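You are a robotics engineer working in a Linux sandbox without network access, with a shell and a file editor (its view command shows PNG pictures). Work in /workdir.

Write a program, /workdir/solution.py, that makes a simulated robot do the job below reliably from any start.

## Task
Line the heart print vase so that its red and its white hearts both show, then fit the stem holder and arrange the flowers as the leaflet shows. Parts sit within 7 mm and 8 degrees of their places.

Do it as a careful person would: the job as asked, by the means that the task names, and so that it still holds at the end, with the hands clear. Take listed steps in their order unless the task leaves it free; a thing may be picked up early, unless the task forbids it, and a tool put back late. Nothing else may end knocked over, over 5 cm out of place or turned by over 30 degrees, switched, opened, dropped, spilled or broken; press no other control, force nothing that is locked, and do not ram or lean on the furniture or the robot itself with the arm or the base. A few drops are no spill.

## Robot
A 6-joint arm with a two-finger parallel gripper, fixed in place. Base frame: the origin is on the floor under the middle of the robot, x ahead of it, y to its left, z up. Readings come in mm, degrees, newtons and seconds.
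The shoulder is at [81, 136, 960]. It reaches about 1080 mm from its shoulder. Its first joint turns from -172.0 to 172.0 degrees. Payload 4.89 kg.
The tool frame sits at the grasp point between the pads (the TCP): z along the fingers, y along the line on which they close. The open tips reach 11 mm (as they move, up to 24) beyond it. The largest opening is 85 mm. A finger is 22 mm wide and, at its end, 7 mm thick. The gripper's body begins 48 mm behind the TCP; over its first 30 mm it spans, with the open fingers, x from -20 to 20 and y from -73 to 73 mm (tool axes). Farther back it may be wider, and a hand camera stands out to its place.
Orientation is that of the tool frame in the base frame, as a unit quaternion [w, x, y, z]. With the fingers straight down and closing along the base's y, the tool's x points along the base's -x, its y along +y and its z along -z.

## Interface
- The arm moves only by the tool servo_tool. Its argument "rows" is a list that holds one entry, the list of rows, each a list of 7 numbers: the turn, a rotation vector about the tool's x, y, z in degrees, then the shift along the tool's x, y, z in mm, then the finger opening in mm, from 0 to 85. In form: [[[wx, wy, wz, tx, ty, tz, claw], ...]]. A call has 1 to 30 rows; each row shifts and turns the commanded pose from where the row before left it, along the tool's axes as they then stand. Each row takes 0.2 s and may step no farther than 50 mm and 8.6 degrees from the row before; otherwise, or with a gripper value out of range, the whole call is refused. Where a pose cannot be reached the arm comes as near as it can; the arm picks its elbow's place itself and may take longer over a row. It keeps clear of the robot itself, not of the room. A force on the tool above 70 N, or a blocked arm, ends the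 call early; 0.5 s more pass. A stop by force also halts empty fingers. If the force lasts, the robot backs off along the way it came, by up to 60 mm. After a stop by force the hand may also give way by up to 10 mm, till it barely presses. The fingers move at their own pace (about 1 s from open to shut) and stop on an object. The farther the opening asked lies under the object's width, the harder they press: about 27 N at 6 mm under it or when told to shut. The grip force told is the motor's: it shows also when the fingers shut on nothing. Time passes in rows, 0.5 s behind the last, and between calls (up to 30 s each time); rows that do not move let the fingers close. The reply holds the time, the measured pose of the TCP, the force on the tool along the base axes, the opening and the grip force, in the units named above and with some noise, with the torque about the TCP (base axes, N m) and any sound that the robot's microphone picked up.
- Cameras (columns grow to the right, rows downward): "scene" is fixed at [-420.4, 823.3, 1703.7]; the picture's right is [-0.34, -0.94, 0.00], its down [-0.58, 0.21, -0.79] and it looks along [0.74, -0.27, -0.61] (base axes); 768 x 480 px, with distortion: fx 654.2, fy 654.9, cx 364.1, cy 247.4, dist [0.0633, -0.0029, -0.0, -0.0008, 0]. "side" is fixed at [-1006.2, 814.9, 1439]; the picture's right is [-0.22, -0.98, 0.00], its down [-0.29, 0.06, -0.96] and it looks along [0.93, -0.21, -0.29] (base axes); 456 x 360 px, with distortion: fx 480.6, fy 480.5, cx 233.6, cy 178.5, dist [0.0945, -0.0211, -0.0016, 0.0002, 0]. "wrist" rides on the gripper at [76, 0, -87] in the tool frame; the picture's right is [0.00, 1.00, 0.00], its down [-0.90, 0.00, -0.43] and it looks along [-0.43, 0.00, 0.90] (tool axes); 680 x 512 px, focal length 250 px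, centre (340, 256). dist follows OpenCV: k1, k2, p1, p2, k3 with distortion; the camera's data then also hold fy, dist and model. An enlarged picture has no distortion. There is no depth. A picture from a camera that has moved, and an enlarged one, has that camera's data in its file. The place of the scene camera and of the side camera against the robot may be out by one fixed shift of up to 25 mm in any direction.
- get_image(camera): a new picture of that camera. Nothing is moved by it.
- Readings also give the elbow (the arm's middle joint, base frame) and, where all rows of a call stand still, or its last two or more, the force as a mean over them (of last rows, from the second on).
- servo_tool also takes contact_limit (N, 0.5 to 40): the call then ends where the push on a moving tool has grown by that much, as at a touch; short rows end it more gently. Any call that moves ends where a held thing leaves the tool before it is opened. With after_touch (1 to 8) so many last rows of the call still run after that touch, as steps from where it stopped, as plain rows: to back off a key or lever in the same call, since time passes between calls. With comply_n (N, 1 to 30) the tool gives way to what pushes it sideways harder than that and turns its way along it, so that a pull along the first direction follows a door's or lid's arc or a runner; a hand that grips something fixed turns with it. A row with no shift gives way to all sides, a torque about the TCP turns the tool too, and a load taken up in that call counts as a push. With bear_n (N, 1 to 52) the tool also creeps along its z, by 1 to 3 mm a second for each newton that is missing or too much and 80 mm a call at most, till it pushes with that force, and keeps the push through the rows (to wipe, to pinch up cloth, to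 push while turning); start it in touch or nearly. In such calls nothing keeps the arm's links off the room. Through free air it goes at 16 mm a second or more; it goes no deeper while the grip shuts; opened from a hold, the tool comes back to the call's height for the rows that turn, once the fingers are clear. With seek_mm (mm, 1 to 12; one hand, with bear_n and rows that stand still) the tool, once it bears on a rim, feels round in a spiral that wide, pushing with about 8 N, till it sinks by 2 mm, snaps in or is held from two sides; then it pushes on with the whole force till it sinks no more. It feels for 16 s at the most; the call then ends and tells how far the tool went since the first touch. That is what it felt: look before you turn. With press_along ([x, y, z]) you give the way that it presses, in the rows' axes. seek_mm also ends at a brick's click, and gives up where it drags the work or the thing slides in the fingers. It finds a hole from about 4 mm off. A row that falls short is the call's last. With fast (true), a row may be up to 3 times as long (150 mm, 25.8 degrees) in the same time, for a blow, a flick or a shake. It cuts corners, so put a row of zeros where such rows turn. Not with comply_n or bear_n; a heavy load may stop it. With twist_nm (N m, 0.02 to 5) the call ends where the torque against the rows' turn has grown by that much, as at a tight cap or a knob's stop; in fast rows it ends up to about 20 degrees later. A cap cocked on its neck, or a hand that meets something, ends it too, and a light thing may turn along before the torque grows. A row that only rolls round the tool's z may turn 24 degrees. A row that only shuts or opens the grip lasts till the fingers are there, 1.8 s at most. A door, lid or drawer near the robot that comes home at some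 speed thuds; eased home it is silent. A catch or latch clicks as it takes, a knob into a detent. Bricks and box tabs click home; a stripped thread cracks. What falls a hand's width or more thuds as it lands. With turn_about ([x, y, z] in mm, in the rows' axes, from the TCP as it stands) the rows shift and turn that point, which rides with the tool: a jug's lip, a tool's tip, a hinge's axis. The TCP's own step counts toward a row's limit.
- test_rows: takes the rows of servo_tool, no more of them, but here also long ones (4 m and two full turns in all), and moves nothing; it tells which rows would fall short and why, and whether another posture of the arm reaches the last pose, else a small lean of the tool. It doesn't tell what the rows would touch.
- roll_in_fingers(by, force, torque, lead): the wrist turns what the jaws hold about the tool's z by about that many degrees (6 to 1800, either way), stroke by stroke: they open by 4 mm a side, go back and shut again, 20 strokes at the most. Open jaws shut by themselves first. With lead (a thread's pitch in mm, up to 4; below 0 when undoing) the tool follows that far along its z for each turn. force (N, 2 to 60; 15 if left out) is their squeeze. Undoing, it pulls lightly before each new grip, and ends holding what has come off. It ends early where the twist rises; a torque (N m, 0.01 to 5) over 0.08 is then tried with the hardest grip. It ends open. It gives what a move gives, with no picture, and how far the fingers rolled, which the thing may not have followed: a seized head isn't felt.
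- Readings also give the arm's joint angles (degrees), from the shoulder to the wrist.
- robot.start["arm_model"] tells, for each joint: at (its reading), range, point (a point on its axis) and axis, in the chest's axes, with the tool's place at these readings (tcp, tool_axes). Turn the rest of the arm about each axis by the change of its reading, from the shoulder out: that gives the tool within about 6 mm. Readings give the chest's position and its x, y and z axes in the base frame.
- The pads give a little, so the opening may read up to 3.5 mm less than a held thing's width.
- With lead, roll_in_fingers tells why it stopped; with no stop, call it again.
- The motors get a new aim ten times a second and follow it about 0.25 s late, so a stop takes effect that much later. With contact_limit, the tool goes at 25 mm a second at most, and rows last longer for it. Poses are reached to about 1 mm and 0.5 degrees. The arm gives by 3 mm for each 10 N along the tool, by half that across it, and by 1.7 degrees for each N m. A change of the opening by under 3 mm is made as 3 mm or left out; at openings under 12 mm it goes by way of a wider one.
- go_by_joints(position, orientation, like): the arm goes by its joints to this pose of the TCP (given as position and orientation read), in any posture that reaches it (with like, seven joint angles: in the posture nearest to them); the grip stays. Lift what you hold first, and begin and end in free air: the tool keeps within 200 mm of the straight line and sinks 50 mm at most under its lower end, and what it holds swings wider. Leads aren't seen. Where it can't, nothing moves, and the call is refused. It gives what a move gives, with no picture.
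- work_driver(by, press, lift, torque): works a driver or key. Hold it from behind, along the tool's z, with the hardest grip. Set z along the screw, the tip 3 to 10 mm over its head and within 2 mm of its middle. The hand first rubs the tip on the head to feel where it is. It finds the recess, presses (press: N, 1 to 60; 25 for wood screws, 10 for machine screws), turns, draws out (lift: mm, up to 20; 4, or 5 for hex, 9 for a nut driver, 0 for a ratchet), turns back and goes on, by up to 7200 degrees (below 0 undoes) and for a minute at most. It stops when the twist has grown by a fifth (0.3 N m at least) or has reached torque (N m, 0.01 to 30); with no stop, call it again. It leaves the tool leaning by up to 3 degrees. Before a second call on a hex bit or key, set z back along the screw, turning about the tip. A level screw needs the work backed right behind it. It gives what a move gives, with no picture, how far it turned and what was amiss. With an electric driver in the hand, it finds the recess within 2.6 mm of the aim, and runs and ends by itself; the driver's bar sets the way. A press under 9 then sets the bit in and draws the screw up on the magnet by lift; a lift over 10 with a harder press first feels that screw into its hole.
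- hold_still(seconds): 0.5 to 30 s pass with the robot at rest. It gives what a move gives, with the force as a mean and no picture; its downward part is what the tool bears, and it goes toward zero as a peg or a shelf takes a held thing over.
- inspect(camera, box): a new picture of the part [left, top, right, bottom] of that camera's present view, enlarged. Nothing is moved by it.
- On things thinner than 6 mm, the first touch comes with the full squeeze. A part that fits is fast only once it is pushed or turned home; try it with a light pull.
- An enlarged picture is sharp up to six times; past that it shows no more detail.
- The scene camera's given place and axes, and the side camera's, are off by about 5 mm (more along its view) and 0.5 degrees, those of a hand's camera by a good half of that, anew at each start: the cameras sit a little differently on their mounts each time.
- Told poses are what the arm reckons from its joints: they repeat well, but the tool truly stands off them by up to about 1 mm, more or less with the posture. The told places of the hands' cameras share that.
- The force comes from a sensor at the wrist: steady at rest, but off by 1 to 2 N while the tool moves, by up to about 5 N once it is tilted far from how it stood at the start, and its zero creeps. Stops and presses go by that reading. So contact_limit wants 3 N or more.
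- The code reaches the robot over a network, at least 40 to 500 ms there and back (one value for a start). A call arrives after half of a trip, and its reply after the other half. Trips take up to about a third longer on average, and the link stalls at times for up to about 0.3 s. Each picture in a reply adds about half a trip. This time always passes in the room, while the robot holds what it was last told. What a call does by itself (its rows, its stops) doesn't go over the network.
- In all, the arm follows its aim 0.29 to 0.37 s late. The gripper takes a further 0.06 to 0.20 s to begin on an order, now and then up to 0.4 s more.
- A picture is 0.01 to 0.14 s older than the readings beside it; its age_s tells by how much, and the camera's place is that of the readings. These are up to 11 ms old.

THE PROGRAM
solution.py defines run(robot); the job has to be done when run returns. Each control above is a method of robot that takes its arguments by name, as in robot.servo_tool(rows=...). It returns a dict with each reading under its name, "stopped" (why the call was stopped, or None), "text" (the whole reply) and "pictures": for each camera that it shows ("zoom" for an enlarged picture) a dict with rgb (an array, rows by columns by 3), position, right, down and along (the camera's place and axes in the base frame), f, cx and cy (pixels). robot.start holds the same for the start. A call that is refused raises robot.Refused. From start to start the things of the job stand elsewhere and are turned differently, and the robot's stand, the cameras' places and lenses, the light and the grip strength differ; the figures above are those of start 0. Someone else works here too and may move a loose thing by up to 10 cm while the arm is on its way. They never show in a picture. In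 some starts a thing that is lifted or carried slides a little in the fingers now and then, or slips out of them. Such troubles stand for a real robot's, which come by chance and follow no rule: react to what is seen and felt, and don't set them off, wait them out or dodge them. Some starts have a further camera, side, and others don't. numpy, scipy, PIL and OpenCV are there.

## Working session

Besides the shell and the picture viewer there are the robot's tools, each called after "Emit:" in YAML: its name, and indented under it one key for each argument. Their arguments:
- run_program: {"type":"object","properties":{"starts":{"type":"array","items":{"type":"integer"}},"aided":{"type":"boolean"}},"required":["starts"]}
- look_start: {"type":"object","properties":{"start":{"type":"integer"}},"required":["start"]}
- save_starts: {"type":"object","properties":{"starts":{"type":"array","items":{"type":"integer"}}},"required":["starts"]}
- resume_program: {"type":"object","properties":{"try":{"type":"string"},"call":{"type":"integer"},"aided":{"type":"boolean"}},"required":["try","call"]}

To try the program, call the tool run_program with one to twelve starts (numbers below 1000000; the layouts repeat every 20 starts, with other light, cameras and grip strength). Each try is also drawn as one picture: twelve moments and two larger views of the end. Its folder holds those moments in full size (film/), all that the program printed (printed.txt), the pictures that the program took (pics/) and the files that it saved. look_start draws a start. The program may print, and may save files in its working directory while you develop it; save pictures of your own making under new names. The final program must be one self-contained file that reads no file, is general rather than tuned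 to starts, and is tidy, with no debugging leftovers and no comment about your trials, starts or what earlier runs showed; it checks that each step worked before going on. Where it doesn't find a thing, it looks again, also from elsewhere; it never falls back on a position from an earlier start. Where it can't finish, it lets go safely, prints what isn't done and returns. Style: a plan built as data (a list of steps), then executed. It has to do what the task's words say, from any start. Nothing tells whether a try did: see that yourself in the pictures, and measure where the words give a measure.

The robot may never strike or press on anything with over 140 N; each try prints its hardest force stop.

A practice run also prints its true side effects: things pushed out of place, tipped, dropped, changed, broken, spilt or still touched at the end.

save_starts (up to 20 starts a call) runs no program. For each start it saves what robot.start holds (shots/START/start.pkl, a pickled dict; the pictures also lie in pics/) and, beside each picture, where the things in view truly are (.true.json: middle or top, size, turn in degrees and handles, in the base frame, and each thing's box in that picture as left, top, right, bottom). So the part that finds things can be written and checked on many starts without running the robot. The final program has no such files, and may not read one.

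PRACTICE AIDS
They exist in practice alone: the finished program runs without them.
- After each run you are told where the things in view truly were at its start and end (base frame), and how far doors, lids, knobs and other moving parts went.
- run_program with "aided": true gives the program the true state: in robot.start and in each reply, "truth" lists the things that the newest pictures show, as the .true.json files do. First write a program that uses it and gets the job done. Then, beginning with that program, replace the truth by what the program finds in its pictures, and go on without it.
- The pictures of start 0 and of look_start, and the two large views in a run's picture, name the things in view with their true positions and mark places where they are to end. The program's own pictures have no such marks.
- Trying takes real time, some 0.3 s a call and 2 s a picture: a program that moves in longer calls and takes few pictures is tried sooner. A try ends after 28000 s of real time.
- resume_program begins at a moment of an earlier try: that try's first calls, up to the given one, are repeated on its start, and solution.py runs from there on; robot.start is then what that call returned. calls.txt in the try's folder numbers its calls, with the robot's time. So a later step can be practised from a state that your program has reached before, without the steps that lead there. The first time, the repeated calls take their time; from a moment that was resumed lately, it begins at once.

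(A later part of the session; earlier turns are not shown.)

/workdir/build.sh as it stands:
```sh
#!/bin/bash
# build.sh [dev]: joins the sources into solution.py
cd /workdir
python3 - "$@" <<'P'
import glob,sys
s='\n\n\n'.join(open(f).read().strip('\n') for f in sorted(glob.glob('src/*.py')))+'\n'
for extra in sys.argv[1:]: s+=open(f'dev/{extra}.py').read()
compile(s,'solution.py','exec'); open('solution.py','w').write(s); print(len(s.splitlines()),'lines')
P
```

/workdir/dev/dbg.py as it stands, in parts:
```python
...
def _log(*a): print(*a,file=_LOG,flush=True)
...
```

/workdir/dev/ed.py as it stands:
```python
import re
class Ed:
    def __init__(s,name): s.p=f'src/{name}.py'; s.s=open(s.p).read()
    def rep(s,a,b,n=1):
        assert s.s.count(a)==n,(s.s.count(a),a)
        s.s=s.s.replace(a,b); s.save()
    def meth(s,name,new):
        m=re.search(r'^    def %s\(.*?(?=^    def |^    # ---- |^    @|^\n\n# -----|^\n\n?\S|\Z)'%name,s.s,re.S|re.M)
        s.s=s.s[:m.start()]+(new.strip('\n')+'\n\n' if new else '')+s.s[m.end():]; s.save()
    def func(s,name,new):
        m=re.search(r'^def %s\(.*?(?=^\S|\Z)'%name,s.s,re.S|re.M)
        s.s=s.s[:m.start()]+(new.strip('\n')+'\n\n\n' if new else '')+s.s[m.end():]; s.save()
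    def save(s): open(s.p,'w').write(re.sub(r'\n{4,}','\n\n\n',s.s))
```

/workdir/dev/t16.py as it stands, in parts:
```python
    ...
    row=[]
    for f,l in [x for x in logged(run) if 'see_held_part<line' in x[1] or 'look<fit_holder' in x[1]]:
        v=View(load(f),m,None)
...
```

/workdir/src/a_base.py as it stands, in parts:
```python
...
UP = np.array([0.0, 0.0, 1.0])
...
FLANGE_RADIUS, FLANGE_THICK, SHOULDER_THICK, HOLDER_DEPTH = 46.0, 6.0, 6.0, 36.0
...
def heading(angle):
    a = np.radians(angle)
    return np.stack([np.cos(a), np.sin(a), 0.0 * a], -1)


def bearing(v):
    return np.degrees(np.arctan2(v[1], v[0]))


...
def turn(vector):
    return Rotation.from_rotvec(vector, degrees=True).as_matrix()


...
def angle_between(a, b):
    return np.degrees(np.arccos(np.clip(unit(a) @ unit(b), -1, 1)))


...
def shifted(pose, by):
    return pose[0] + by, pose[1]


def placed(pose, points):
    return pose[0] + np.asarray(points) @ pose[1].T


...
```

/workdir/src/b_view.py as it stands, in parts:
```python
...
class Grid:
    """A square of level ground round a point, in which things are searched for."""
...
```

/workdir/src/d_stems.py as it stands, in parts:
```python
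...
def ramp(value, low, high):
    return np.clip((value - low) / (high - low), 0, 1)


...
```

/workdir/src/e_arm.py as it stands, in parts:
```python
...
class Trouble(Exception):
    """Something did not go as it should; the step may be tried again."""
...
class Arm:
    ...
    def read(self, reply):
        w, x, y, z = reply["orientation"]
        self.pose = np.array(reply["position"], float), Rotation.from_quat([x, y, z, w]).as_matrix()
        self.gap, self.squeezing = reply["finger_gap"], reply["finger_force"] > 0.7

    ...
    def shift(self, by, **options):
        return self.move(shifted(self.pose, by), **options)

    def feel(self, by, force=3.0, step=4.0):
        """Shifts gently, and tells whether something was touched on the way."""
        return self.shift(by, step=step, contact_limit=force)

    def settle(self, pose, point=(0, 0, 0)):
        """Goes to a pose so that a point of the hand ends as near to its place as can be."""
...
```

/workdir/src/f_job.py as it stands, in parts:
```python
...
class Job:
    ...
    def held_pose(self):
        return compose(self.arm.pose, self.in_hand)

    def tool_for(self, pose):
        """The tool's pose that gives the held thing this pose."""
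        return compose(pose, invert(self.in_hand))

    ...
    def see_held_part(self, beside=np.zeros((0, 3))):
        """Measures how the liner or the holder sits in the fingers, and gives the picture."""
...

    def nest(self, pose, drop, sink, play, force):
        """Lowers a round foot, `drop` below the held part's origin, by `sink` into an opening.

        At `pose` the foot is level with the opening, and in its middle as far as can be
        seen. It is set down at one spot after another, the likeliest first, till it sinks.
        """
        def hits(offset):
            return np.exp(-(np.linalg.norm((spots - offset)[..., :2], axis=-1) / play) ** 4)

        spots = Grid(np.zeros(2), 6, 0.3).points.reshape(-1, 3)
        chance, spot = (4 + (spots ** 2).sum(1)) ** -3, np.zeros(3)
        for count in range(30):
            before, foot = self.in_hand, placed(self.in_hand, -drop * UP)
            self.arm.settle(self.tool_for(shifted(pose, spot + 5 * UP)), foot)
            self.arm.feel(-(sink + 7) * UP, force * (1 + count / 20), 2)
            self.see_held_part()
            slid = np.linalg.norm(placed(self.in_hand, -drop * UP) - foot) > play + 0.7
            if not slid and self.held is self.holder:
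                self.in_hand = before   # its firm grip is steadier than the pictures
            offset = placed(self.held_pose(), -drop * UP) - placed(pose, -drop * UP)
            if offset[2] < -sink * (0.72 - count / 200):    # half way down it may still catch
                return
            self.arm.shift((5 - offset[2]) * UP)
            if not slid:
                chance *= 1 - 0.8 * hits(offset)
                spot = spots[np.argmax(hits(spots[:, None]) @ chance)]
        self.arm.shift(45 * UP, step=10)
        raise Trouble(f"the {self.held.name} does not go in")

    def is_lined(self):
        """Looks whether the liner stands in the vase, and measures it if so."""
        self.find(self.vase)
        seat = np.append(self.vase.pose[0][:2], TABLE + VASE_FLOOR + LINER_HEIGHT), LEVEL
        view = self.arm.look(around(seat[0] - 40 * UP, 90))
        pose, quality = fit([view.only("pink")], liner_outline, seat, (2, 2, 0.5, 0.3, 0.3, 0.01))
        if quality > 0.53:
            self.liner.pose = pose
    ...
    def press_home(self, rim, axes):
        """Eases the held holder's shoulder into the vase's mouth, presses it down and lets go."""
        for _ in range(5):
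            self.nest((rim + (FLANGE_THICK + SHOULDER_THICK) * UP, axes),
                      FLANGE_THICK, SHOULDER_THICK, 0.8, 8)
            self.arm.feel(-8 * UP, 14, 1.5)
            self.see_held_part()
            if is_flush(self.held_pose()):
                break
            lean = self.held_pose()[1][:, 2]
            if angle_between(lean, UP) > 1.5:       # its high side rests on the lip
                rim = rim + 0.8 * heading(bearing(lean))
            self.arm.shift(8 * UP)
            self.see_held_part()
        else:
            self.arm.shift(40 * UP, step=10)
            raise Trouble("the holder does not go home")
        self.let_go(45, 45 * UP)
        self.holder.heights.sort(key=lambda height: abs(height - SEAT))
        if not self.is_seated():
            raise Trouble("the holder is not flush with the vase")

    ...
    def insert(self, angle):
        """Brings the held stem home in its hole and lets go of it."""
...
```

```bash
cd /workdir && python3 - <<'P'
import re
for run in ('058_start141',):
    L=open(f'runs/{run}/log.txt').read().split('=== step 2')[1].splitlines()
    F=None
    for l in L:
        if 'feel<nest' in l or 'feel<press' in l: F=re.search(r'\[[^\]]*\] F \[[^\]]*\]',l).group(0)
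        if l.startswith('NEST'): print(l[12:].split('slid')[0].replace('  ',' '),F)
P
echo; sed -n '/=== step 2/,$p' runs/061_start141/log.txt | grep "feel<nest\|feel<press\|> nest\|lip_centre" | sed 's/<fit_holder//; s/  */ /g' | cut -c1-100
```

```text
11 0 spot [0. 0.] off [ 0.2 -0.6 -2.9] seen [534.8 691.8 931.1] tilt [0.1 0.4]  None
11 1 spot [-0.3 0.6] off [-0.2 0.3 -2.9] seen [534.2 692.2 931.5] tilt [0.2 0.8]  None
11 2 spot [0.6 0.9] off [ 0.2 1. -3.2] seen [534.9 692.7 931.1] tilt [0.1 1.1]  None
11 3 spot [-1.2 -0.9] off [-0.9 -3.4 -0.1] seen [533.6 690.5 933.8] tilt [0.3 2. ]  None
11 4 spot [-1.2 -0.9] off [-1.3 -1. -2.7] seen [532.9 692.1 931.3] tilt [0.2 0.7]  None
11 5 spot [ 1.5 -0.6] off [ 2.3 -0.8 0.2] seen [536.2 691.9 934.5] tilt [-0.1 1. ]  None
11 6 spot [-1.5 1.2] off [ -2.1  1.9 -13.1] seen [532.2 694.4 921. ] tilt [-0.1 1. ]  None
6.0 0 spot [0. 0.] off [ 0. -0.5 -0.3] seen [535.1 692.5 916.8] tilt [-0.3 0.8]  [529.9 682.3 945.8] F [-0.7 -0.1  0.8]
6.0 1 spot [-0.  0.6] off [ 0.1 1. -0.5] seen [535.3 693.7 916.8] tilt [-0.  0.7]  [530.1 683.8 945.7] F [-0.4 -0.5  0.6]
6.0 2 spot [-0.9 -0. ] off [-1.1 -0.2 -1.6] seen [533.9 692.8 915.5] tilt [1.1 0.4]  [529.1 682.6 944.6] F [0.5 0.  0.7]
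6.0 3 spot [ 0.9 -0. ] off [ 0.3 0.7 -2. ] seen [535.2 693.4 915. ] tilt [1.2 0.9]  [530.5 683.7 944.2] F [-0.5 -0.4  0.6]
6.0 4 spot [ 0.9 -0.3] off [ 0.7 0.6 -2.3] seen [535.5 693.1 914.9] tilt [0.9 1. ]  [530.8 683.5 943.9] F [-0.4  0.1  0.7]
6.0 5 spot [ 0.9 -0.6] off [ 0.6 -0.7 -2.5] seen [535.5 691.8 915.1] tilt [0.9 2.6]  [530.5 682.2 943.7] F [-1.1  0.7  7.7]
6.0 6 spot [-0.9 0.9] off [-1.  0.8 -1.9] seen [533.7 693.6 915.4] tilt [ 1.4 -0.6]  [529.2 683.3 944.2] F [-0.2 -0.4  0.7]
6.0 7 spot [-0.6 -1.2] off [-0.4 -0.3 -2.2] seen [534.1 692.1 915. ] tilt [1.8 1. ]  [529.8 682.3 943.9] F [0.4 0.8 8.4]
6.0 8 spot [-0.6 -1.5] off [-0.8 -0.8 -2.6] seen [533.9 691.5 914.9] tilt [2.4 2.2]  [529.4 682.  943.6] F [-0.6  0.6  9.7]
6.0 9 spot [ 1.5 -0.3] off [ 2.5 -0.4 -2. ] seen [537.3 691.8 915.5] tilt [0. 3.2]  [532.  682.4 944.1] F [-1.1  0.3  9.3]
6.0 10 spot [-0. -1.8] off [ 0.4 -2.2 -2.8] seen [535.3 690. 915.1] tilt [0.1 3.2]  [530.  680.6 943.3] F [1.5 1.8 8.6]
6.0 11 spot [ 1.5 -0.3] off [ 1.9 -0.8 -2.3] seen [536.5 691.6 915.5] tilt [0.1 3.3]  [531.4 682.1 943.8] F [-1.1 -0.7  9.5]
6.0 12 spot [1.5 0.6] off [ 1.5 0.9 -5.6] seen [536.6 693.6 911.8] tilt [0.3 1.1]  [531.5 683.6 940.5] F [-0.8 -1.   2.9]

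 > lip_centre [535.2 692.4 905. ] d[ 0.4 0.4 -0.4] 0.38 
 56 90.3 feel<nest 10 [529.5 683.7 959.1] F [-0.4 -0.3 -0.4] g 21.2 38.5 
 > nest in at [ -0.3 0.2 -12.7] 
 59 94.1 feel<nest<press_home 7 [530.8 683.7 952.1] F [-0.3 -0.2 0.4] g 21.2 38.8 stopped in row 7: 
 65 101.2 feel<nest<press_home 7 [530.5 683.7 952.1] F [-0.5 0.4 0.9] g 21.2 39.0 stopped in row 7: 
 68 105.3 feel<nest<press_home 7 [530.6 683.7 951.9] F [0.1 0.5 0.6] g 21.2 38.6 stopped in row 7: t
 71 109.5 feel<nest<press_home 7 [531. 683.7 952. ] F [-0.1 0.5 0.7] g 21.2 39.0 stopped in row 7: t
 77 116.9 feel<nest<press_home 7 [530.1 682. 951.2] F [-0.3 0.5 1.1] g 21.2 38.8 stopped in row 7: t
 80 121.2 feel<nest<press_home 7 [530.1 682.1 951.2] F [0. 0.5 1.1] g 21.2 39.6 stopped in row 7: th
 87 129.0 feel<nest<press_home 7 [529.6 679.6 950. ] F [-1.1 -1.1 9. ] g 21.2 39.3 
 92 135.0 feel<nest<press_home 7 [528.7 680.7 950.3] F [-0.8 -1.8 6.9] g 21.2 38.6 
 96 140.2 feel<nest<press_home 7 [530.8 681.1 950.7] F [-1.5 -0.6 8.2] g 21.2 38.8 
101 146.2 feel<nest<press_home 7 [531.1 680.7 951.1] F [-2. 0.4 10. ] g 21.2 39.3 
105 151.1 feel<nest<press_home 7 [529.6 682. 950.3] F [-1. -2.1 7. ] g 21.2 38.6 
110 157.1 feel<nest<press_home 7 [530.6 680.2 950.1] F [-1.3 1.1 8.7] g 21.2 39.5 
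114 162.1 feel<nest<press_home 7 [528.7 680.4 950.1] F [0.8 1.2 7.6] g 21.2 38.8 
118 167.1 feel<nest<press_home 7 [529.2 680. 950.4] F [-0.7 2.1 7.3] g 21.2 39.6 
123 173.0 feel<nest<press_home 7 [528.4 678.8 950. ] F [ 0.4 2.3 11.9] g 21.2 39.2 
128 179.1 feel<nest<press_home 7 [530.3 678.4 949.8] F [-2.4 0.1 10.6] g 21.6 39.6 
132 184.2 feel<nest<press_home 7 [529. 680.8 948. ] F [-0.1 -1. 7. ] g 21.6 39.3 
137 190.3 feel<nest<press_home 7 [529.8 678.1 949.6] F [-2.1 0.4 10.7] g 21.6 38.7 
141 195.3 feel<nest<press_home 7 [528.7 680.8 948.4] F [ 0.2 -1.1 6.6] g 21.6 39.4 
145 200.2 feel<nest<press_home 7 [529.4 678.5 949.2] F [-1.2 1. 10.1] g 21.6 39.0 
149 205.2 feel<nest<press_home 7 [531. 680.7 949.2] F [-1.3 -1.7 8. ] g 21.6 38.9 
153 210.1 feel<nest<press_home 7 [530.7 681.7 949.6] F [-1.8 -2.2 10.2] g 21.2 39.4 
157 215.1 feel<nest<press_home 7 [528.5 678.7 948.3] F [0.1 1.1 7.1] g 21.2 39.1 
162 221.1 feel<nest<press_home 7 [528.1 680.4 949.1] F [ 1.3 -1.2 9. ] g 21.2 39.1 
167 227.1 feel<nest<press_home 7 [527.9 680.2 948.6] F [ 0.6 -0.8 8.6] g 21.2 39.0 
171 232.0 feel<nest<press_home 7 [530.3 680.3 948.2] F [-1.5 -1.8 8.9] g 21.2 39.0 
177 238.9 feel<nest<press_home 7 [529.9 681.2 948.5] F [-1.6 -1.6 9. ] g 21.2 39.2 
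182 245.0 feel<nest<press_home 7 [527.7 679.7 948. ] F [-0.2 1.1 8.4] g 21.2 38.6 
186 250.0 feel<nest<press_home 7 [528.3 678.7 948.5] F [-0.1 2.5 9.6] g 21.2 38.4 
190 255.1 feel<nest<press_home 7 [528.6 681.6 948.6] F [ 0.1 -1.5 9.3] g 21.2 38.8 
 > lip_centre [535. 692.2 905. ] d[-0.2 -0.2 0. ] 0.36 
199 271.0 feel<nest 10 [528.2 681.4 954.7] F [-0.3 -0.2 -0.2] g 21.2 39.0 
 > nest in at [ 0.6 0. -13.2] 
202 274.8 feel<nest<press_home 7 [529. 681.8 948.4] F [-0.5 0.3 1.3] g 21.2 39.2 stopped in row 7: t
205 278.8 feel<nest<press_home 7 [528.8 681.6 948.5] F [-0.3 -0.2 1.4] g 21.2 38.8 stopped in row 7:
210 284.9 feel<nest<press_home 7 [527.8 681.7 948.2] F [0.1 0.2 1.3] g 21.2 39.2 stopped in row 7: t
215 291.0 feel<nest<press_home 7 [528.1 680.9 948.3] F [0.5 0.9 1.6] g 21.2 39.2 stopped in row 7: t
219 296.1 feel<nest<press_home 7 [529.3 680.5 948.7] F [-1. 0.3 1.1] g 21.2 39.1 stopped in row 7: t
225 303.4 feel<nest<press_home 7 [528.6 680.6 948.3] F [-1.8 0.2 8.6] g 21.2 38.9 
231 310.4 feel<nest<press_home 7 [527.9 682.8 945.7] F [-0.8 -1.2 4.8] g 21.2 38.9 
 > nest in at [-0.8 1.6 -5.1] (2.2s)
233 312.8 feel<press_home 6 [528.4 682.2 944.5] F [-1.6 -3.8 14.8] g 21.2 39.5 
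```

```bash
cd /workdir && cat > dev/x_force.py <<'P'

PLAN=PLAN[:3]
_ph=Job.press_home
def _show(self,tag,pose):
    keep=self.in_hand; self.see_held_part(); s=self.held_pose(); self.in_hand=keep
    _log('EXP',tag,'arm',self.held_pose()[0]-pose[0],'seen',s[0]-pose[0],'tilt',s[1][:2,2]*57.3)
    return s[0][2]-pose[0][2]
def _p(self,rim,axes):
    pose=(rim + (FLANGE_THICK + SHOULDER_THICK) * UP, axes)
    for yaw in (0,4,8,12,-4,-8,0):
        p=(pose[0],turn(yaw*UP)@axes)
        self.see_held_part()
        self.arm.settle(self.tool_for(shifted(p,5*UP)),placed(self.in_hand,-6*UP))
        self.arm.feel(-13*UP,8,2); z=_show(self,f'yaw {yaw} 8N',pose)
        if z>-4:
            self.arm.feel(-12*UP,18,2); z=_show(self,f'yaw {yaw} 18N',pose)
        self.arm.shift((5-z)*UP)
    _ph(self,rim,axes)
Job.press_home=_p
P
./build.sh dbg x_force
```

```text
1928 lines
```

Emit:
run_program:
  starts: [141,130]

```text
start 141: the program ran to its end; ended at 262 s after 199 calls; force stops 0; side effects: none; picture: runs/062_start141/film.png
truly, at the start (base frame, mm): heart print vase middle [535.0, 692.0, 833.0], turned 30.0 degrees; pink card liner middle [404.0, 818.0, 831.0], turned -45.0 degrees; stem holder middle [329.0, 743.0, 796.0], turned -45.0 degrees; heart pick middle [709.0, 531.0, 864.0], turned -60.0 degrees; red rose middle [670.0, 597.0, 848.0], turned -60.0 degrees; white rosebud middle [563.0, 532.0, 831.0], turned -60.0 degrees; red rose middle [745.0, 466.0, 848.0], turned -60.0 degrees; pink rosebud middle [601.0, 470.0, 831.0], turned -60.0 degrees; red rose middle [617.0, 566.0, 848.0], turned -60.0 degrees; white rosebud middle [638.0, 405.0, 831.0], turned -60.0 degrees; red rose middle [691.0, 435.0, 848.0], turned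 -60.0 degrees; pink rosebud middle [653.0, 500.0, 831.0], turned -60.0 degrees
truly, at the end (base frame, mm): heart print vase middle [533.0, 692.0, 833.0], turned 32.0 degrees; pink card liner middle [534.0, 692.0, 836.0], turned -38.0 degrees; stem holder middle [534.0, 692.0, 904.0], turned -38.0 degrees; heart pick middle [709.0, 531.0, 864.0], turned -60.0 degrees; red rose middle [670.0, 597.0, 848.0], turned -60.0 degrees; white rosebud middle [563.0, 532.0, 831.0], turned -60.0 degrees; red rose middle [745.0, 466.0, 848.0], turned -60.0 degrees; pink rosebud middle [601.0, 470.0, 831.0], turned -60.0 degrees; red rose middle [617.0, 566.0, 848.0], turned -60.0 degrees; white rosebud middle [638.0, 405.0, 831.0], turned -60.0 degrees; red rose middle [691.0, 435.0, 848.0], turned -60.0 degrees; pink rosebud middle [653.0, 500.0, 831.0], turned -60.0 degrees; leaflet middle [771.0, 700.0, 893.0], turned -45.0 degrees; stem block middle [654.0, 500.0, 780.0], turned -60.0 degrees; liner board middle [322.0, 824.0, 764.0], turned -45.0 degrees; red card liner middle [240.0, 829.0, 831.0], turned -45.0 degrees
All done.

start 130: the program ran to its end; ended at 453 s after 313 calls; force stops 0; side effects: none; picture: runs/062_start130/film.png
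truly, at the start (base frame, mm): heart print vase middle [481.0, 692.0, 833.0], turned 22.0 degrees; pink card liner middle [394.0, 807.0, 831.0], turned -49.0 degrees; stem holder middle [314.0, 737.0, 796.0], turned -49.0 degrees; heart pick middle [678.0, 538.0, 864.0], turned -31.0 degrees; red rose middle [612.0, 577.0, 847.0], turned -31.0 degrees; white rosebud middle [549.0, 470.0, 831.0], turned -31.0 degrees; red rose middle [740.0, 500.0, 847.0], turned -31.0 degrees; pink rosebud middle [612.0, 433.0, 831.0], turned -31.0 degrees; red rose middle [580.0, 525.0, 848.0], turned -31.0 degrees; white rosebud middle [676.0, 394.0, 831.0], turned -31.0 degrees; red rose middle [708.0, 446.0, 848.0], turned -31.0 degrees; pink rosebud middle [643.0, 484.0, 831.0], turned -31.0 degrees
truly, at the end (base frame, mm): heart print vase middle [481.0, 690.0, 833.0], turned 27.0 degrees; pink card liner middle [482.0, 691.0, 835.0], turned -40.0 degrees; stem holder middle [482.0, 691.0, 904.0], turned -36.0 degrees; heart pick middle [678.0, 538.0, 864.0], turned -31.0 degrees; red rose middle [612.0, 577.0, 847.0], turned -31.0 degrees; white rosebud middle [549.0, 470.0, 831.0], turned -31.0 degrees; red rose middle [740.0, 500.0, 847.0], turned -31.0 degrees; pink rosebud middle [612.0, 433.0, 831.0], turned -31.0 degrees; red rose middle [580.0, 525.0, 848.0], turned -31.0 degrees; white rosebud middle [676.0, 394.0, 831.0], turned -31.0 degrees; red rose middle [708.0, 446.0, 848.0], turned -31.0 degrees; pink rosebud middle [643.0, 484.0, 831.0], turned -31.0 degrees; red card liner middle [231.0, 830.0, 831.0], turned -49.0 degrees; liner board middle [313.0, 818.0, 764.0], turned -49.0 degrees; white card liner middle [313.0, 900.0, 831.0], turned -49.0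 degrees; leaflet middle [751.0, 706.0, 893.0], turned -44.0 degrees
Trying to fit the stem holder: the stem holder does not go in.
All done.
```

```bash
cd /workdir && for s in 141 130; do grep "EXP\|> nest" runs/062_start$s/log.txt | sed 's/  */ /g'; done
```

```text
 > nest in at [ 0.6 1.3 -15.9] 
 > nest in at [ -0.2 2.4 -12.2] (2.0s)
EXP yaw 0 8N arm [-0.2 1.1 1.2] seen [-0.2 1. 0.9] tilt [-0.3 0.2]
EXP yaw 0 18N arm [0.1 1.6 1. ] seen [-0.2 0.9 0.6] tilt [0.1 0.7]
EXP yaw 4 8N arm [0.5 0.9 0.7] seen [0.4 1.1 0.5] tilt [-0.3 0.2]
EXP yaw 4 18N arm [0.4 1. 0.6] seen [-0.1 1.2 0.4] tilt [0.3 0.7]
EXP yaw 8 8N arm [-0.1 0.4 1.1] seen [-0.4 0.4 0.8] tilt [-0.2 -0.4]
EXP yaw 8 18N arm [0.4 1.2 0.5] seen [0.1 0.7 0.5] tilt [-0. -0.5]
EXP yaw 12 8N arm [0.2 0.1 1. ] seen [ 0.4 -0.1 0.4] tilt [ 0.2 -0.2]
EXP yaw 12 18N arm [0.3 0.1 0.9] seen [ 0.5 -0.2 0.5] tilt [ 0.2 -0.2]
EXP yaw -4 8N arm [ 0.2 -0.1 -1.7] seen [ 0.4 0. -2.2] tilt [ 0. -0.5]
EXP yaw -4 18N arm [ 0.7 -0.5 -2. ] seen [ 0.8 -0.4 -2.4] tilt [ 0.3 -0.6]
EXP yaw -8 8N arm [0.4 0.2 0.4] seen [-0.1 -0.1 -4.9] tilt [0.1 0.5]
EXP yaw 0 8N arm [-0.3 -0.1 -1.2] seen [-0.2 0.3 -1.1] tilt [-0.1 -0.2]
EXP yaw 0 18N arm [-0.1 -0. -1.2] seen [-0.1 0.3 -1.1] tilt [-0.1 -0.1]
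 > nest in at [-1.1 0.7 -5.2] (5.3s)
 > nest in at [ -0.6 0.1 -15.5] 
 > nest in at [ 0.3 0.1 -12.5] 
EXP yaw 0 8N arm [-0.2 -0.7 -2.3] seen [-0.2 -0.7 -2.6] tilt [ 0.1 -0.6]
EXP yaw 0 18N arm [ 0.1 -0. -2.7] seen [-0.1 -0. -2.9] tilt [0.4 0.2]
EXP yaw 4 8N arm [-0.4 -0.5 -2.9] seen [-0.8 -0.6 -3.5] tilt [-0.1 0. ]
EXP yaw 4 18N arm [ 0.1 0.6 -2.8] seen [-0.1 0.4 -3.3] tilt [-0.1 -0. ]
EXP yaw 8 8N arm [-0.5 -0.1 -5.3] seen [-0.2 -0.3 -5.7] tilt [ 0.1 -0. ]
EXP yaw 12 8N arm [ 0.5 0.3 -6.1] seen [ 0.3 0.4 -5.9] tilt [-0.2 -0.2]
EXP yaw -4 8N arm [-0.1 -0.5 -3.3] seen [ 0.1 -0.4 -4.2] tilt [-0.3 0.2]
EXP yaw -8 8N arm [ 0.4 0.6 -3.4] seen [ 0.1 0.2 -3.4] tilt [1.7 3. ]
EXP yaw -8 18N arm [ 0.5 0.8 -3.3] seen [ 0.2 0.3 -3.1] tilt [1.5 3.2]
EXP yaw 0 8N arm [ 0. -0.4 -3.2] seen [ 0. -0.3 -3.3] tilt [-0.1 -0.1]
EXP yaw 0 18N arm [-0.1 -0.1 -3.3] seen [-0.2 -0. -3.4] tilt [-0.4 -0.6]
 > nest in at [ 0.4 -0.4 -12.9] (0.5s)
EXP yaw 0 8N arm [ 0. 0.5 -5.9] seen [ 0.2 0.7 -6.1] tilt [-0.1 -0. ]
EXP yaw 4 8N arm [ 0.5 0.3 -5.9] seen [ 0.6 0.4 -5.9] tilt [-0.3 -0.3]
EXP yaw 8 8N arm [ 0.3 -0. -4.8] seen [ 0.3 -0.1 -4.6] tilt [ 0.1 -0.1]
EXP yaw 12 8N arm [-0.1 0.2 -3.3] seen [ 0. -0. -2.9] tilt [-0.1 0.3]
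EXP yaw 12 18N arm [-0.1 0.4 -3.4] seen [ 0.1 0.4 -3. ] tilt [-0.2 -0.1]
EXP yaw -4 8N arm [ 0.3 0.7 -6.3] seen [ 0.2 0.4 -6.1] tilt [-0.2 -0.1]
EXP yaw -8 8N arm [ 0.6 0.6 -6. ] seen [ 0.6 0.5 -6.1] tilt [-0.2 -0.1]
EXP yaw 0 8N arm [ 0.2 0.4 -5.5] seen [ 0. 0.7 -5.3] tilt [-0.1 -0.1]
 > nest in at [ 0.2 0.3 -5.3] 
```

```bash
cd /workdir && cat > dev/x_lean.py <<'P'

PLAN=PLAN[:3]
def _nest(self, pose, drop, sink, play, force, mode):
    def hits(offset):
        return np.exp(-(np.linalg.norm((spots - offset)[..., :2], axis=-1) / play) ** 4)
    spots = Grid(np.zeros(2), 6, 0.3).points.reshape(-1, 3)
    chance, spot = (4 + (spots ** 2).sum(1)) ** -3, np.zeros(3)
    for count in range(12):
        before, foot = self.in_hand, placed(self.in_hand, -drop * UP)
        twist=(0,0,7,-7)[count%4] if mode=='C' else 0
        self.arm.settle(self.tool_for(shifted((pose[0],turn(twist*UP)@pose[1]), spot + 5 * UP)), foot)
        st=self.arm.feel(-(sink + 7) * UP, force * (1 + count / 20), 2)
        self.see_held_part()
        seen=self.held_pose(); lean=seen[1][:,2]
        slid = np.linalg.norm(placed(self.in_hand, -drop * UP) - foot) > play + 0.7
        if not slid and self.held is self.holder:
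            self.in_hand = before
        offset = placed(self.held_pose(), -drop * UP) - placed(pose, -drop * UP)
        _log('NEST',mode,count,'spot',spot[:2],'off',offset,'seen',seen[0]-pose[0],'tilt',lean[:2]*57.3,'slid'*bool(slid),'stop'*st)
        done=offset[2] < -sink * (0.72 - count / 200)
        self.arm.shift((5 - offset[2]) * UP)
        if done: break
        if mode!='A':
            if slid: self.see_held_part()
            if angle_between(lean,UP)>1.2:
                chance *= 0.15 + ramp((spots - offset) @ heading(bearing(lean)), 0, play)
        if not slid or mode!='A':
            chance *= 1 - 0.8 * hits(offset)
            spot = spots[np.argmax(hits(spots[:, None]) @ chance)]
    _log('COUNT',mode,count+1,done); self.see_held_part()
_ph=Job.press_home
def _p(self,rim,axes):
    Job.press_home=_ph
    for k in range(4):
        for mode in 'ABC':
            pose=(rim + 0.6*heading(90*k) + (FLANGE_THICK + SHOULDER_THICK) * UP, axes)
            _nest(self,pose,FLANGE_THICK,SHOULDER_THICK,0.8,8 if mode=='A' else 13,mode)
    _ph(self,rim,axes)
Job.press_home=_p
P
./build.sh dbg x_lean
```

```text
1948 lines
```

Emit:
run_program:
  starts: [141,130,142]

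```text
start 141: the program ran to its end; ended at 462 s after 373 calls; force stops 0; side effects: none; picture: runs/063_start141/film.png
truly, at the start (base frame, mm): heart print vase middle [535.0, 692.0, 833.0], turned 30.0 degrees; pink card liner middle [404.0, 818.0, 831.0], turned -45.0 degrees; stem holder middle [329.0, 743.0, 796.0], turned -45.0 degrees; heart pick middle [709.0, 531.0, 864.0], turned -60.0 degrees; red rose middle [670.0, 597.0, 848.0], turned -60.0 degrees; white rosebud middle [563.0, 532.0, 831.0], turned -60.0 degrees; red rose middle [745.0, 466.0, 848.0], turned -60.0 degrees; pink rosebud middle [601.0, 470.0, 831.0], turned -60.0 degrees; red rose middle [617.0, 566.0, 848.0], turned -60.0 degrees; white rosebud middle [638.0, 405.0, 831.0], turned -60.0 degrees; red rose middle [691.0, 435.0, 848.0], turned -60.0 degrees; pink rosebud middle [653.0, 500.0, 831.0], turned -60.0 degrees
truly, at the end (base frame, mm): heart print vase middle [535.0, 692.0, 833.0], turned 31.0 degrees; pink card liner middle [535.0, 692.0, 835.0], turned -37.0 degrees; stem holder middle [535.0, 692.0, 903.0], turned -38.0 degrees; heart pick middle [709.0, 531.0, 864.0], turned -60.0 degrees; red rose middle [670.0, 597.0, 848.0], turned -60.0 degrees; white rosebud middle [563.0, 532.0, 831.0], turned -60.0 degrees; red rose middle [745.0, 466.0, 848.0], turned -60.0 degrees; pink rosebud middle [601.0, 470.0, 831.0], turned -60.0 degrees; red rose middle [617.0, 566.0, 848.0], turned -60.0 degrees; white rosebud middle [638.0, 405.0, 831.0], turned -60.0 degrees; red rose middle [691.0, 435.0, 848.0], turned -60.0 degrees; pink rosebud middle [653.0, 500.0, 831.0], turned -60.0 degrees; leaflet middle [771.0, 700.0, 893.0], turned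 -45.0 degrees; stem block middle [654.0, 500.0, 780.0], turned -60.0 degrees; liner board middle [322.0, 824.0, 764.0], turned -45.0 degrees; red card liner middle [240.0, 829.0, 831.0], turned -45.0 degrees
All done.

start 130: the program ran to its end; ended at 450 s after 313 calls; force stops 0; side effects: none; picture: runs/063_start130/film.png
truly, at the start (base frame, mm): heart print vase middle [481.0, 692.0, 833.0], turned 22.0 degrees; pink card liner middle [394.0, 807.0, 831.0], turned -49.0 degrees; stem holder middle [314.0, 737.0, 796.0], turned -49.0 degrees; heart pick middle [678.0, 538.0, 864.0], turned -31.0 degrees; red rose middle [612.0, 577.0, 847.0], turned -31.0 degrees; white rosebud middle [549.0, 470.0, 831.0], turned -31.0 degrees; red rose middle [740.0, 500.0, 847.0], turned -31.0 degrees; pink rosebud middle [612.0, 433.0, 831.0], turned -31.0 degrees; red rose middle [580.0, 525.0, 848.0], turned -31.0 degrees; white rosebud middle [676.0, 394.0, 831.0], turned -31.0 degrees; red rose middle [708.0, 446.0, 848.0], turned -31.0 degrees; pink rosebud middle [643.0, 484.0, 831.0], turned -31.0 degrees
truly, at the end (base frame, mm): heart print vase middle [481.0, 692.0, 833.0], turned 23.0 degrees; pink card liner middle [482.0, 692.0, 835.0], turned -58.0 degrees; stem holder middle [481.0, 692.0, 903.0], turned -35.0 degrees; heart pick middle [678.0, 538.0, 864.0], turned -31.0 degrees; red rose middle [612.0, 577.0, 847.0], turned -31.0 degrees; white rosebud middle [549.0, 470.0, 831.0], turned -31.0 degrees; red rose middle [740.0, 500.0, 847.0], turned -31.0 degrees; pink rosebud middle [612.0, 433.0, 831.0], turned -31.0 degrees; red rose middle [580.0, 525.0, 848.0], turned -31.0 degrees; white rosebud middle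 [676.0, 394.0, 831.0], turned -31.0 degrees; red rose middle [708.0, 446.0, 848.0], turned -31.0 degrees; pink rosebud middle [643.0, 484.0, 831.0], turned -31.0 degrees; red card liner middle [231.0, 830.0, 831.0], turned -49.0 degrees; white card liner middle [313.0, 900.0, 831.0], turned -49.0 degrees; liner board middle [313.0, 818.0, 764.0], turned -49.0 degrees; leaflet middle [751.0, 706.0, 893.0], turned -44.0 degrees
All done.

start 142: the program ran to its end; ended at 320 s after 271 calls; force stops 0; side effects: none; picture: runs/063_start142/film.png
truly, at the start (base frame, mm): heart print vase middle [485.0, 709.0, 833.0], turned 29.0 degrees; pink card liner middle [396.0, 821.0, 831.0], turned -42.0 degrees; stem holder middle [325.0, 742.0, 796.0], turned -42.0 degrees; heart pick middle [707.0, 539.0, 864.0], turned -48.0 degrees; red rose middle [655.0, 595.0, 847.0], turned -48.0 degrees; white rosebud middle [564.0, 511.0, 831.0], turned -48.0 degrees; red rose middle [756.0, 484.0, 847.0], turned -48.0 degrees; pink rosebud middle [613.0, 457.0, 831.0], turned -48.0 degrees; red rose middle [609.0, 554.0, 848.0], turned -48.0 degrees; white rosebud middle [663.0, 401.0, 831.0], turned -48.0 degrees; red rose middle [709.0, 441.0, 848.0], turned -48.0 degrees; pink rosebud middle [658.0, 497.0, 831.0], turned -48.0 degrees; stem block middle [659.0, 497.0, 780.0], turned -48.0 degrees
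truly, at the end (base frame, mm): heart print vase middle [484.0, 710.0, 833.0], turned 32.0 degrees; pink card liner middle [485.0, 709.0, 836.0], turned -35.0 degrees; stem holder middle [485.0, 710.0, 903.0], turned -34.0 degrees; heart pick middle [707.0, 539.0, 864.0], turned -48.0 degrees; red rose middle [655.0, 595.0, 847.0], turned -48.0 degrees; white rosebud middle [564.0, 511.0, 831.0], turned -48.0 degrees; red rose middle [756.0, 484.0, 847.0], turned -48.0 degrees; pink rosebud middle [613.0, 457.0, 831.0], turned -48.0 degrees; red rose middle [609.0, 554.0, 848.0], turned -48.0 degrees; white rosebud middle [663.0, 401.0, 831.0], turned -48.0 degrees; red rose middle [709.0, 441.0, 848.0], turned -48.0 degrees; pink rosebud middle [658.0, 497.0, 831.0], turned -48.0 degrees; red card liner middle [232.0, 824.0, 831.0], turned -42.0 degrees; liner board middle [314.0, 822.0, 764.0], turned -42.0 degrees; white card liner middle [305.0, 904.0, 831.0], turned -42.0 degrees; leaflet middle [751.0, 703.0, 893.0], turned -43.0 degrees
All done.
```

```bash
cd /workdir && for s in 141 130 142; do echo $s; grep "COUNT" runs/063_start$s/log.txt | sort -s -k2,2 | awk '{printf "%s:%s%s ",$2,$3,($4=="True"?"":"!")}'; echo; done; grep "NEST B" runs/063_start141/log.txt | sed 's/  */ /g' | head -24;  grep "NEST B" runs/063_start130/log.txt | sed 's/  */ /g' | head -16
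```

```text
141
A:12! A:9 A:1 A:5 B:12! B:1 B:1 B:1 C:12 C:1 C:1 C:2 
130
A:1 A:12! A:12! A:10 B:1 B:1 B:2 B:1 C:2 C:1 C:6 C:2 
142
A:1 A:1 A:12! A:7 B:1 B:1 B:4 B:3 C:4 C:1 C:1 C:2 
NEST B 0 spot [0. 0.] off [ 0.2 -0.3 -0.5] seen [ 0.2 -0.2 -0.8] tilt [ 0. -0.5] 
NEST B 1 spot [-0.3 0.6] off [ 0.2 0.6 -0.8] seen [ 0.6 0.8 -0.8] tilt [-0.1 -0.6] 
NEST B 2 spot [-0.9 -0. ] off [-0.7 0.3 -0.7] seen [-0.3 0.4 -0.8] tilt [ 0. -0.4] 
NEST B 3 spot [-0.6 -0.9] off [-0.5 -0.8 -1. ] seen [-0.4 -0.8 -1. ] tilt [0.2 0.4] 
NEST B 4 spot [ 1.2 -0.3] off [ 2.1 -0.3 -0.8] seen [ 1.9 -0.2 -1.1] tilt [-0.1 0.3] 
NEST B 5 spot [ 0.9 -0.6] off [ 1.2 -0. -0.9] seen [ 1.2 -0. -1.1] tilt [-0.1 0.2] 
NEST B 6 spot [ 0.6 -1.2] off [ 0.9 -0.7 -0.9] seen [ 1. -0.6 -0.9] tilt [-0.1 0.2] 
NEST B 7 spot [-0.3 1.5] off [ 0.1 1.8 -0.3] seen [ 0.4 2.1 -0.4] tilt [-0.1 -0.1] 
NEST B 8 spot [-1.5 -0. ] off [-0.6 0.3 -0.8] seen [-0.5 0.4 -0.8] tilt [-0.1 -0.2] 
NEST B 9 spot [-1.5 -0.6] off [-1.3 -0.5 -0.8] seen [-1.1 -0.1 -0.9] tilt [0.2 0. ] 
NEST B 10 spot [ 0.3 -1.5] off [ 0.3 -1.3 -0.9] seen [ 0.2 -1.4 -1.2] tilt [-0.2 0.8] 
NEST B 11 spot [1.2 1.2] off [ 1.1 0.8 -0.7] seen [ 1. 0.7 -0.9] tilt [-0.1 0.5] 
NEST B 0 spot [0. 0.] off [-0.5 -0.3 -5.6] seen [-0.2 -0.2 -5.9] tilt [-0.1 -0.1] 
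NEST B 0 spot [0. 0.] off [ 0.3 0.5 -6. ] seen [ 0.5 0.7 -5.8] tilt [0.1 0. ] 
NEST B 0 spot [0. 0.] off [ 0.5 0.1 -6. ] seen [ 0.4 0.3 -5.8] tilt [0.1 0.1] 
NEST B 0 spot [0. 0.] off [-0.4 -0.4 -6.4] seen [-0.5 -0.1 -5.9] tilt [-0.2 0. ] 
NEST B 0 spot [0. 0.] off [-0.3 0.2 -6.1] seen [-0. 0.1 -5.9] tilt [-0.2 -0.1] 
NEST B 0 spot [0. 0.] off [-0.3 -0.3 -1.7] seen [-0.2 -0.5 -1.7] tilt [ 0.5 -1.2] 
NEST B 1 spot [ 0.6 -0.9] off [ 0.5 -1.2 -6.2] seen [ 0.2 -1.3 -6.1] tilt [-0.2 -0.3] 
NEST B 0 spot [0. 0.] off [ 0.7 -1. -6.1] seen [ 0.7 -0.5 -6.4] tilt [-0.2 -0.2] 
```

```bash
cd /workdir && python3 - <<'P'
import re
L=open('runs/063_start141/log.txt').read().split('=== step 2')[1].splitlines()
F=None;n=0
for l in L:
    if ' feel' in l: F=l.split()[0]+' '+re.search(r'F \[[^\]]*\]',l).group(0)
    if l.startswith('NEST'):
        n+=1
        if n<6 or 12<n<15 or 24<n<48: print(re.sub(' +',' ',re.sub(r'spot \[[^\]]*\] off \[[^\]]*\]','',l[5:])),F)
P
grep -n "is_lined\|liner_outline" runs/063_start141/log.txt | cut -c1-150
```

```text
A 0 seen [-0.2 -0.4 -0.2] tilt [-0.2 0.6] stop 77 F [-0.6 -0.1  1.2]
A 1 seen [ 0.9 -0.1 -0.1] tilt [-0.3 0.7] stop 82 F [-0.2  0.5  1. ]
A 2 seen [ 0.4 -1.1 -0.2] tilt [-0.4 0.6] stop 86 F [-0.3  0.4  0.2]
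A 3 seen [-0.9 -0.7 -0.6] tilt [-0.2 0.8] stop 90 F [-0.7  0.3  0.9]
A 4 seen [-0.2 0.4 -1. ] tilt [-0.2 1. ] stop 96 F [-0.7  0.   0.8]
B 0 seen [ 0.2 -0.2 -0.8] tilt [ 0. -0.5]  135 F [-0.6 -2.1 11.2]
B 1 seen [ 0.6 0.8 -0.8] tilt [-0.1 -0.6]  140 F [-0.6 -2.7 11.5]
C 0 seen [ 0.3 -0.1 -1.2] tilt [0.2 0.6] stop 199 F [-0.2 -0.4  1. ]
C 1 seen [-0.3 0.2 -1.1] tilt [-0.2 -0.9]  203 F [-0.5 -2.  10.4]
C 2 seen [ 0.6 1.6 -3. ] tilt [-1.4 -3.1]  208 F [-1.1 -1.6  6.7]
C 3 seen [-1.2 0.6 -1.3] tilt [ 0.6 -1.4]  216 F [ 0.1 -0.4 10. ]
C 4 seen [-0.6 -1.6 -1.8] tilt [0.6 2.2]  220 F [0.1 1.  8.3]
C 5 seen [ 1.6 -0.8 -1.3] tilt [-0.9 1.5]  225 F [-0.8  0.   9.6]
C 6 seen [ 0.5 -0.8 -0.8] tilt [0.1 2.7]  229 F [-2.  -0.9  9.8]
C 7 seen [-0.4 -0.4 -3.3] tilt [1.4 3.3]  233 F [-0.3  0.5  8.3]
C 8 seen [ 1.6 -0.7 -1.5] tilt [-1.1 1.1]  237 F [-1.3 -0.7  9.8]
C 9 seen [ 1.6 0.4 -1.4] tilt [-1.1 0. ]  242 F [-1.5 -0.7  9.9]
C 10 seen [ 0.2 0.4 -1.7] tilt [-0.1 -0.4]  248 F [ 1.  -0.8  9.5]
C 11 seen [-0.2 0.3 -4.6] tilt [-0.2 0. ]  253 F [0.3 0.  4.3]
A 0 seen [ 0.4 0.5 -2.3] tilt [-0.1 -0. ] stop 258 F [0.  0.1 1. ]
A 1 seen [-0.4 0.5 -1.3] tilt [ 0.8 -0.5] stop 263 F [-0.1 -0.2  0.9]
A 2 seen [-0.7 -0.4 -2.2] tilt [ 1.3 -1.3] stop 269 F [ 0.2 -0.3  1. ]
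A 3 seen [-1.5 -0. -1.5] tilt [ 1.4 -0.3] stop 273 F [-0.2 -0.4  0.7]
A 4 seen [-0.4 1.3 -1.3] tilt [ 0.7 -1.1] stop 277 F [ 0.  -0.5  0.7]
A 5 seen [ 0.2 0.2 -3.2] tilt [ 0.5 -1.2]  283 F [-1.3 -0.3  6.7]
A 6 seen [ 1.1 1.8 -2.3] tilt [-0.8 -3.4] stop 288 F [-0.9 -0.7  0.6]
A 7 seen [-2.1 1.7 -1.2] tilt [ 1. -1.4] stop 293 F [ 0.6 -0.6  1.1]
A 8 seen [ 0.7 -0.6 -4.8] tilt [ 0.5 -1. ]  297 F [-0.4  0.2  5.5]
B 0 seen [-0.2 -0.2 -5.9] tilt [-0.1 -0.1]  303 F [-0.2  0.4  3.6]
C 0 seen [-0.3 0. -5.6] tilt [-0. 0.]  308 F [0.1 1.  3.3]
52: 18        look<is_lined<line_vase            inspect [263, 157, 426, 280]
53:       > fit liner_outline [535.5 692.8 897.9] d[ 0.4 -0.2 -0.1] turn[ 0.1 -0.2  0. ] q=0.23 
54:       > is_lined False 
104: 42        look<is_lined<line_vase            inspect [267, 155, 430, 278]
105:       > fit liner_outline [534.  692.1 897.4] d[-0.9 -0.2 -0.6] turn[0.3 0.1 0. ] q=0.61 
106:       > is_lined True 
```

```bash
cd /workdir && python3 - <<'P'
import sys; sys.path.insert(0,'dev')
from ed import Ed
e=Ed('f_job')
e.meth('nest','''
    def nest(self, pose, drop, sink, play, force):
        """Lowers a round foot, `drop` below the held part's origin, by `sink` into an opening.

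        At `pose` the foot is level with the opening, and in its middle as far as can be
        seen. It is set down at one spot after another, the likeliest first, and turned
        a little to and fro, till it sinks.
        """
        def hits(offset):
            return np.exp(-(np.linalg.norm((spots - offset)[..., :2], axis=-1) / play) ** 4)

        spots = Grid(np.zeros(2), 6, 0.3).points.reshape(-1, 3)
        chance, spot = (4 + (spots ** 2).sum(1)) ** -3, np.zeros(3)
        for count in range(30):
            before, foot = self.in_hand, placed(self.in_hand, -drop * UP)
            twist = turn(5 * np.sin(2.4 * count) * (count > 1) * UP)
            self.arm.settle(self.tool_for((pose[0] + spot + 5 * UP, twist @ pose[1])), foot)
            self.arm.feel(-(sink + 7) * UP, force * (1 + count / 20), 2)
            self.see_held_part()
            lean = self.held_pose()[1][:, 2]
            slid = np.linalg.norm(placed(self.in_hand, -drop * UP) - foot) > play + 0.7
            firm = self.held is self.holder and not slid
            if firm:
                self.in_hand = before   # this grip is steadier than the pictures
            offset = placed(self.held_pose(), -drop * UP) - placed(pose, -drop * UP)
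            if offset[2] < -sink * (0.72 - count / 200):    # half way down it may still catch
                return
            self.arm.shift((5 - offset[2]) * UP)
            if firm and angle_between(lean, UP) > 1.2:      # its high side rests on the edge
                chance *= 0.15 + ramp((spots - offset) @ heading(bearing(lean)), 0, play)
            if not slid:
                chance *= 1 - 0.8 * hits(offset)
                spot = spots[np.argmax(hits(spots[:, None]) @ chance)]
        self.arm.shift(45 * UP, step=10)
        raise Trouble(f"the {self.held.name} does not go in")
''')
e.rep("FLANGE_THICK, SHOULDER_THICK, 0.8, 8)","FLANGE_THICK, SHOULDER_THICK, 0.8, 13)")
P
cat dev/plan_test.py | head -30; cat dev/fake.py | head -30; ./build.sh dbg x_blind
```

```text
# planning only: perfect arm, true places
from ld import *; src(globals(),'src/[a-f]_*.py')
class Fake:
    Refused=RuntimeError
    def __init__(s,st): s.start=st
    def get_image(s,camera): return s.start
def things(n):
    T={}
    for f in glob.glob(f'/workdir/shots/{n}/pics/*.true.json'):
        j=json.load(open(f)); j=j if isinstance(j,list) else [v for v in j.values() if isinstance(v,list)][0]
        for t in j:
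            if 'centre' in t: T[(t['name'],round(t['centre'][0]),round(t['centre'][1]))]=t
    return list(T.values())
def setup(n,dv=(0,0)):
    st=pickle.load(open(f'/workdir/shots/{n}/start.pkl','rb')); j=Job(Fake(st)); T=things(n)
    g=lambda nm:[t for t in T if t['name']==nm]
    V=np.r_[np.add(g('heart print vase')[0]['centre'][:2],dv),905]
    j.vase.pose=V,LEVEL; j.liner.pose=V-7*UP,LEVEL
    h=g('heart pick')[0]; R=turn(h['yaw']*UP); B=np.r_[h['centre'][:2],763]-R@BLOCK_HOLES[7]
    j.place_stems((B,R),dict(enumerate([WHITE_BUD,PINK_BUD,WHITE_BUD,ROSE,PINK_BUD,ROSE,ROSE,HEART,ROSE])))
    return j
if __name__=='__main__':
  for n in map(int,sys.argv[1:]):
    j=setup(n); a=j.arm; V=j.vase.pose[0]; t0=time.time()
    j.holder.pose=V+6*UP,j.best_turn(V+6*UP); out=[f'{n} {V[:2]} phi {bearing(j.holder.pose[1][:,0])-bearing(V)+90:.0f}']
    a.pose=a.viewpoint(V,50,20,300)
    for kind,angle in ARRANGEMENT:
        hole=Hole.of(j.holder.pose,angle)
        stem=min((s for s in j.stems if s.kind is kind and s.source is not None),key=lambda s:np.linalg.norm(s.pose[0]))
        outs={}
import sys; sys.path.insert(0,'dev')
from ld import *
src(globals(),'src/*.py')
class Fake:
    def __init__(s,n=0): s.start=pickle.load(open(f'shots/{n}/start.pkl','rb'))
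    def get_image(s,camera): return s.start
1923 lines
```

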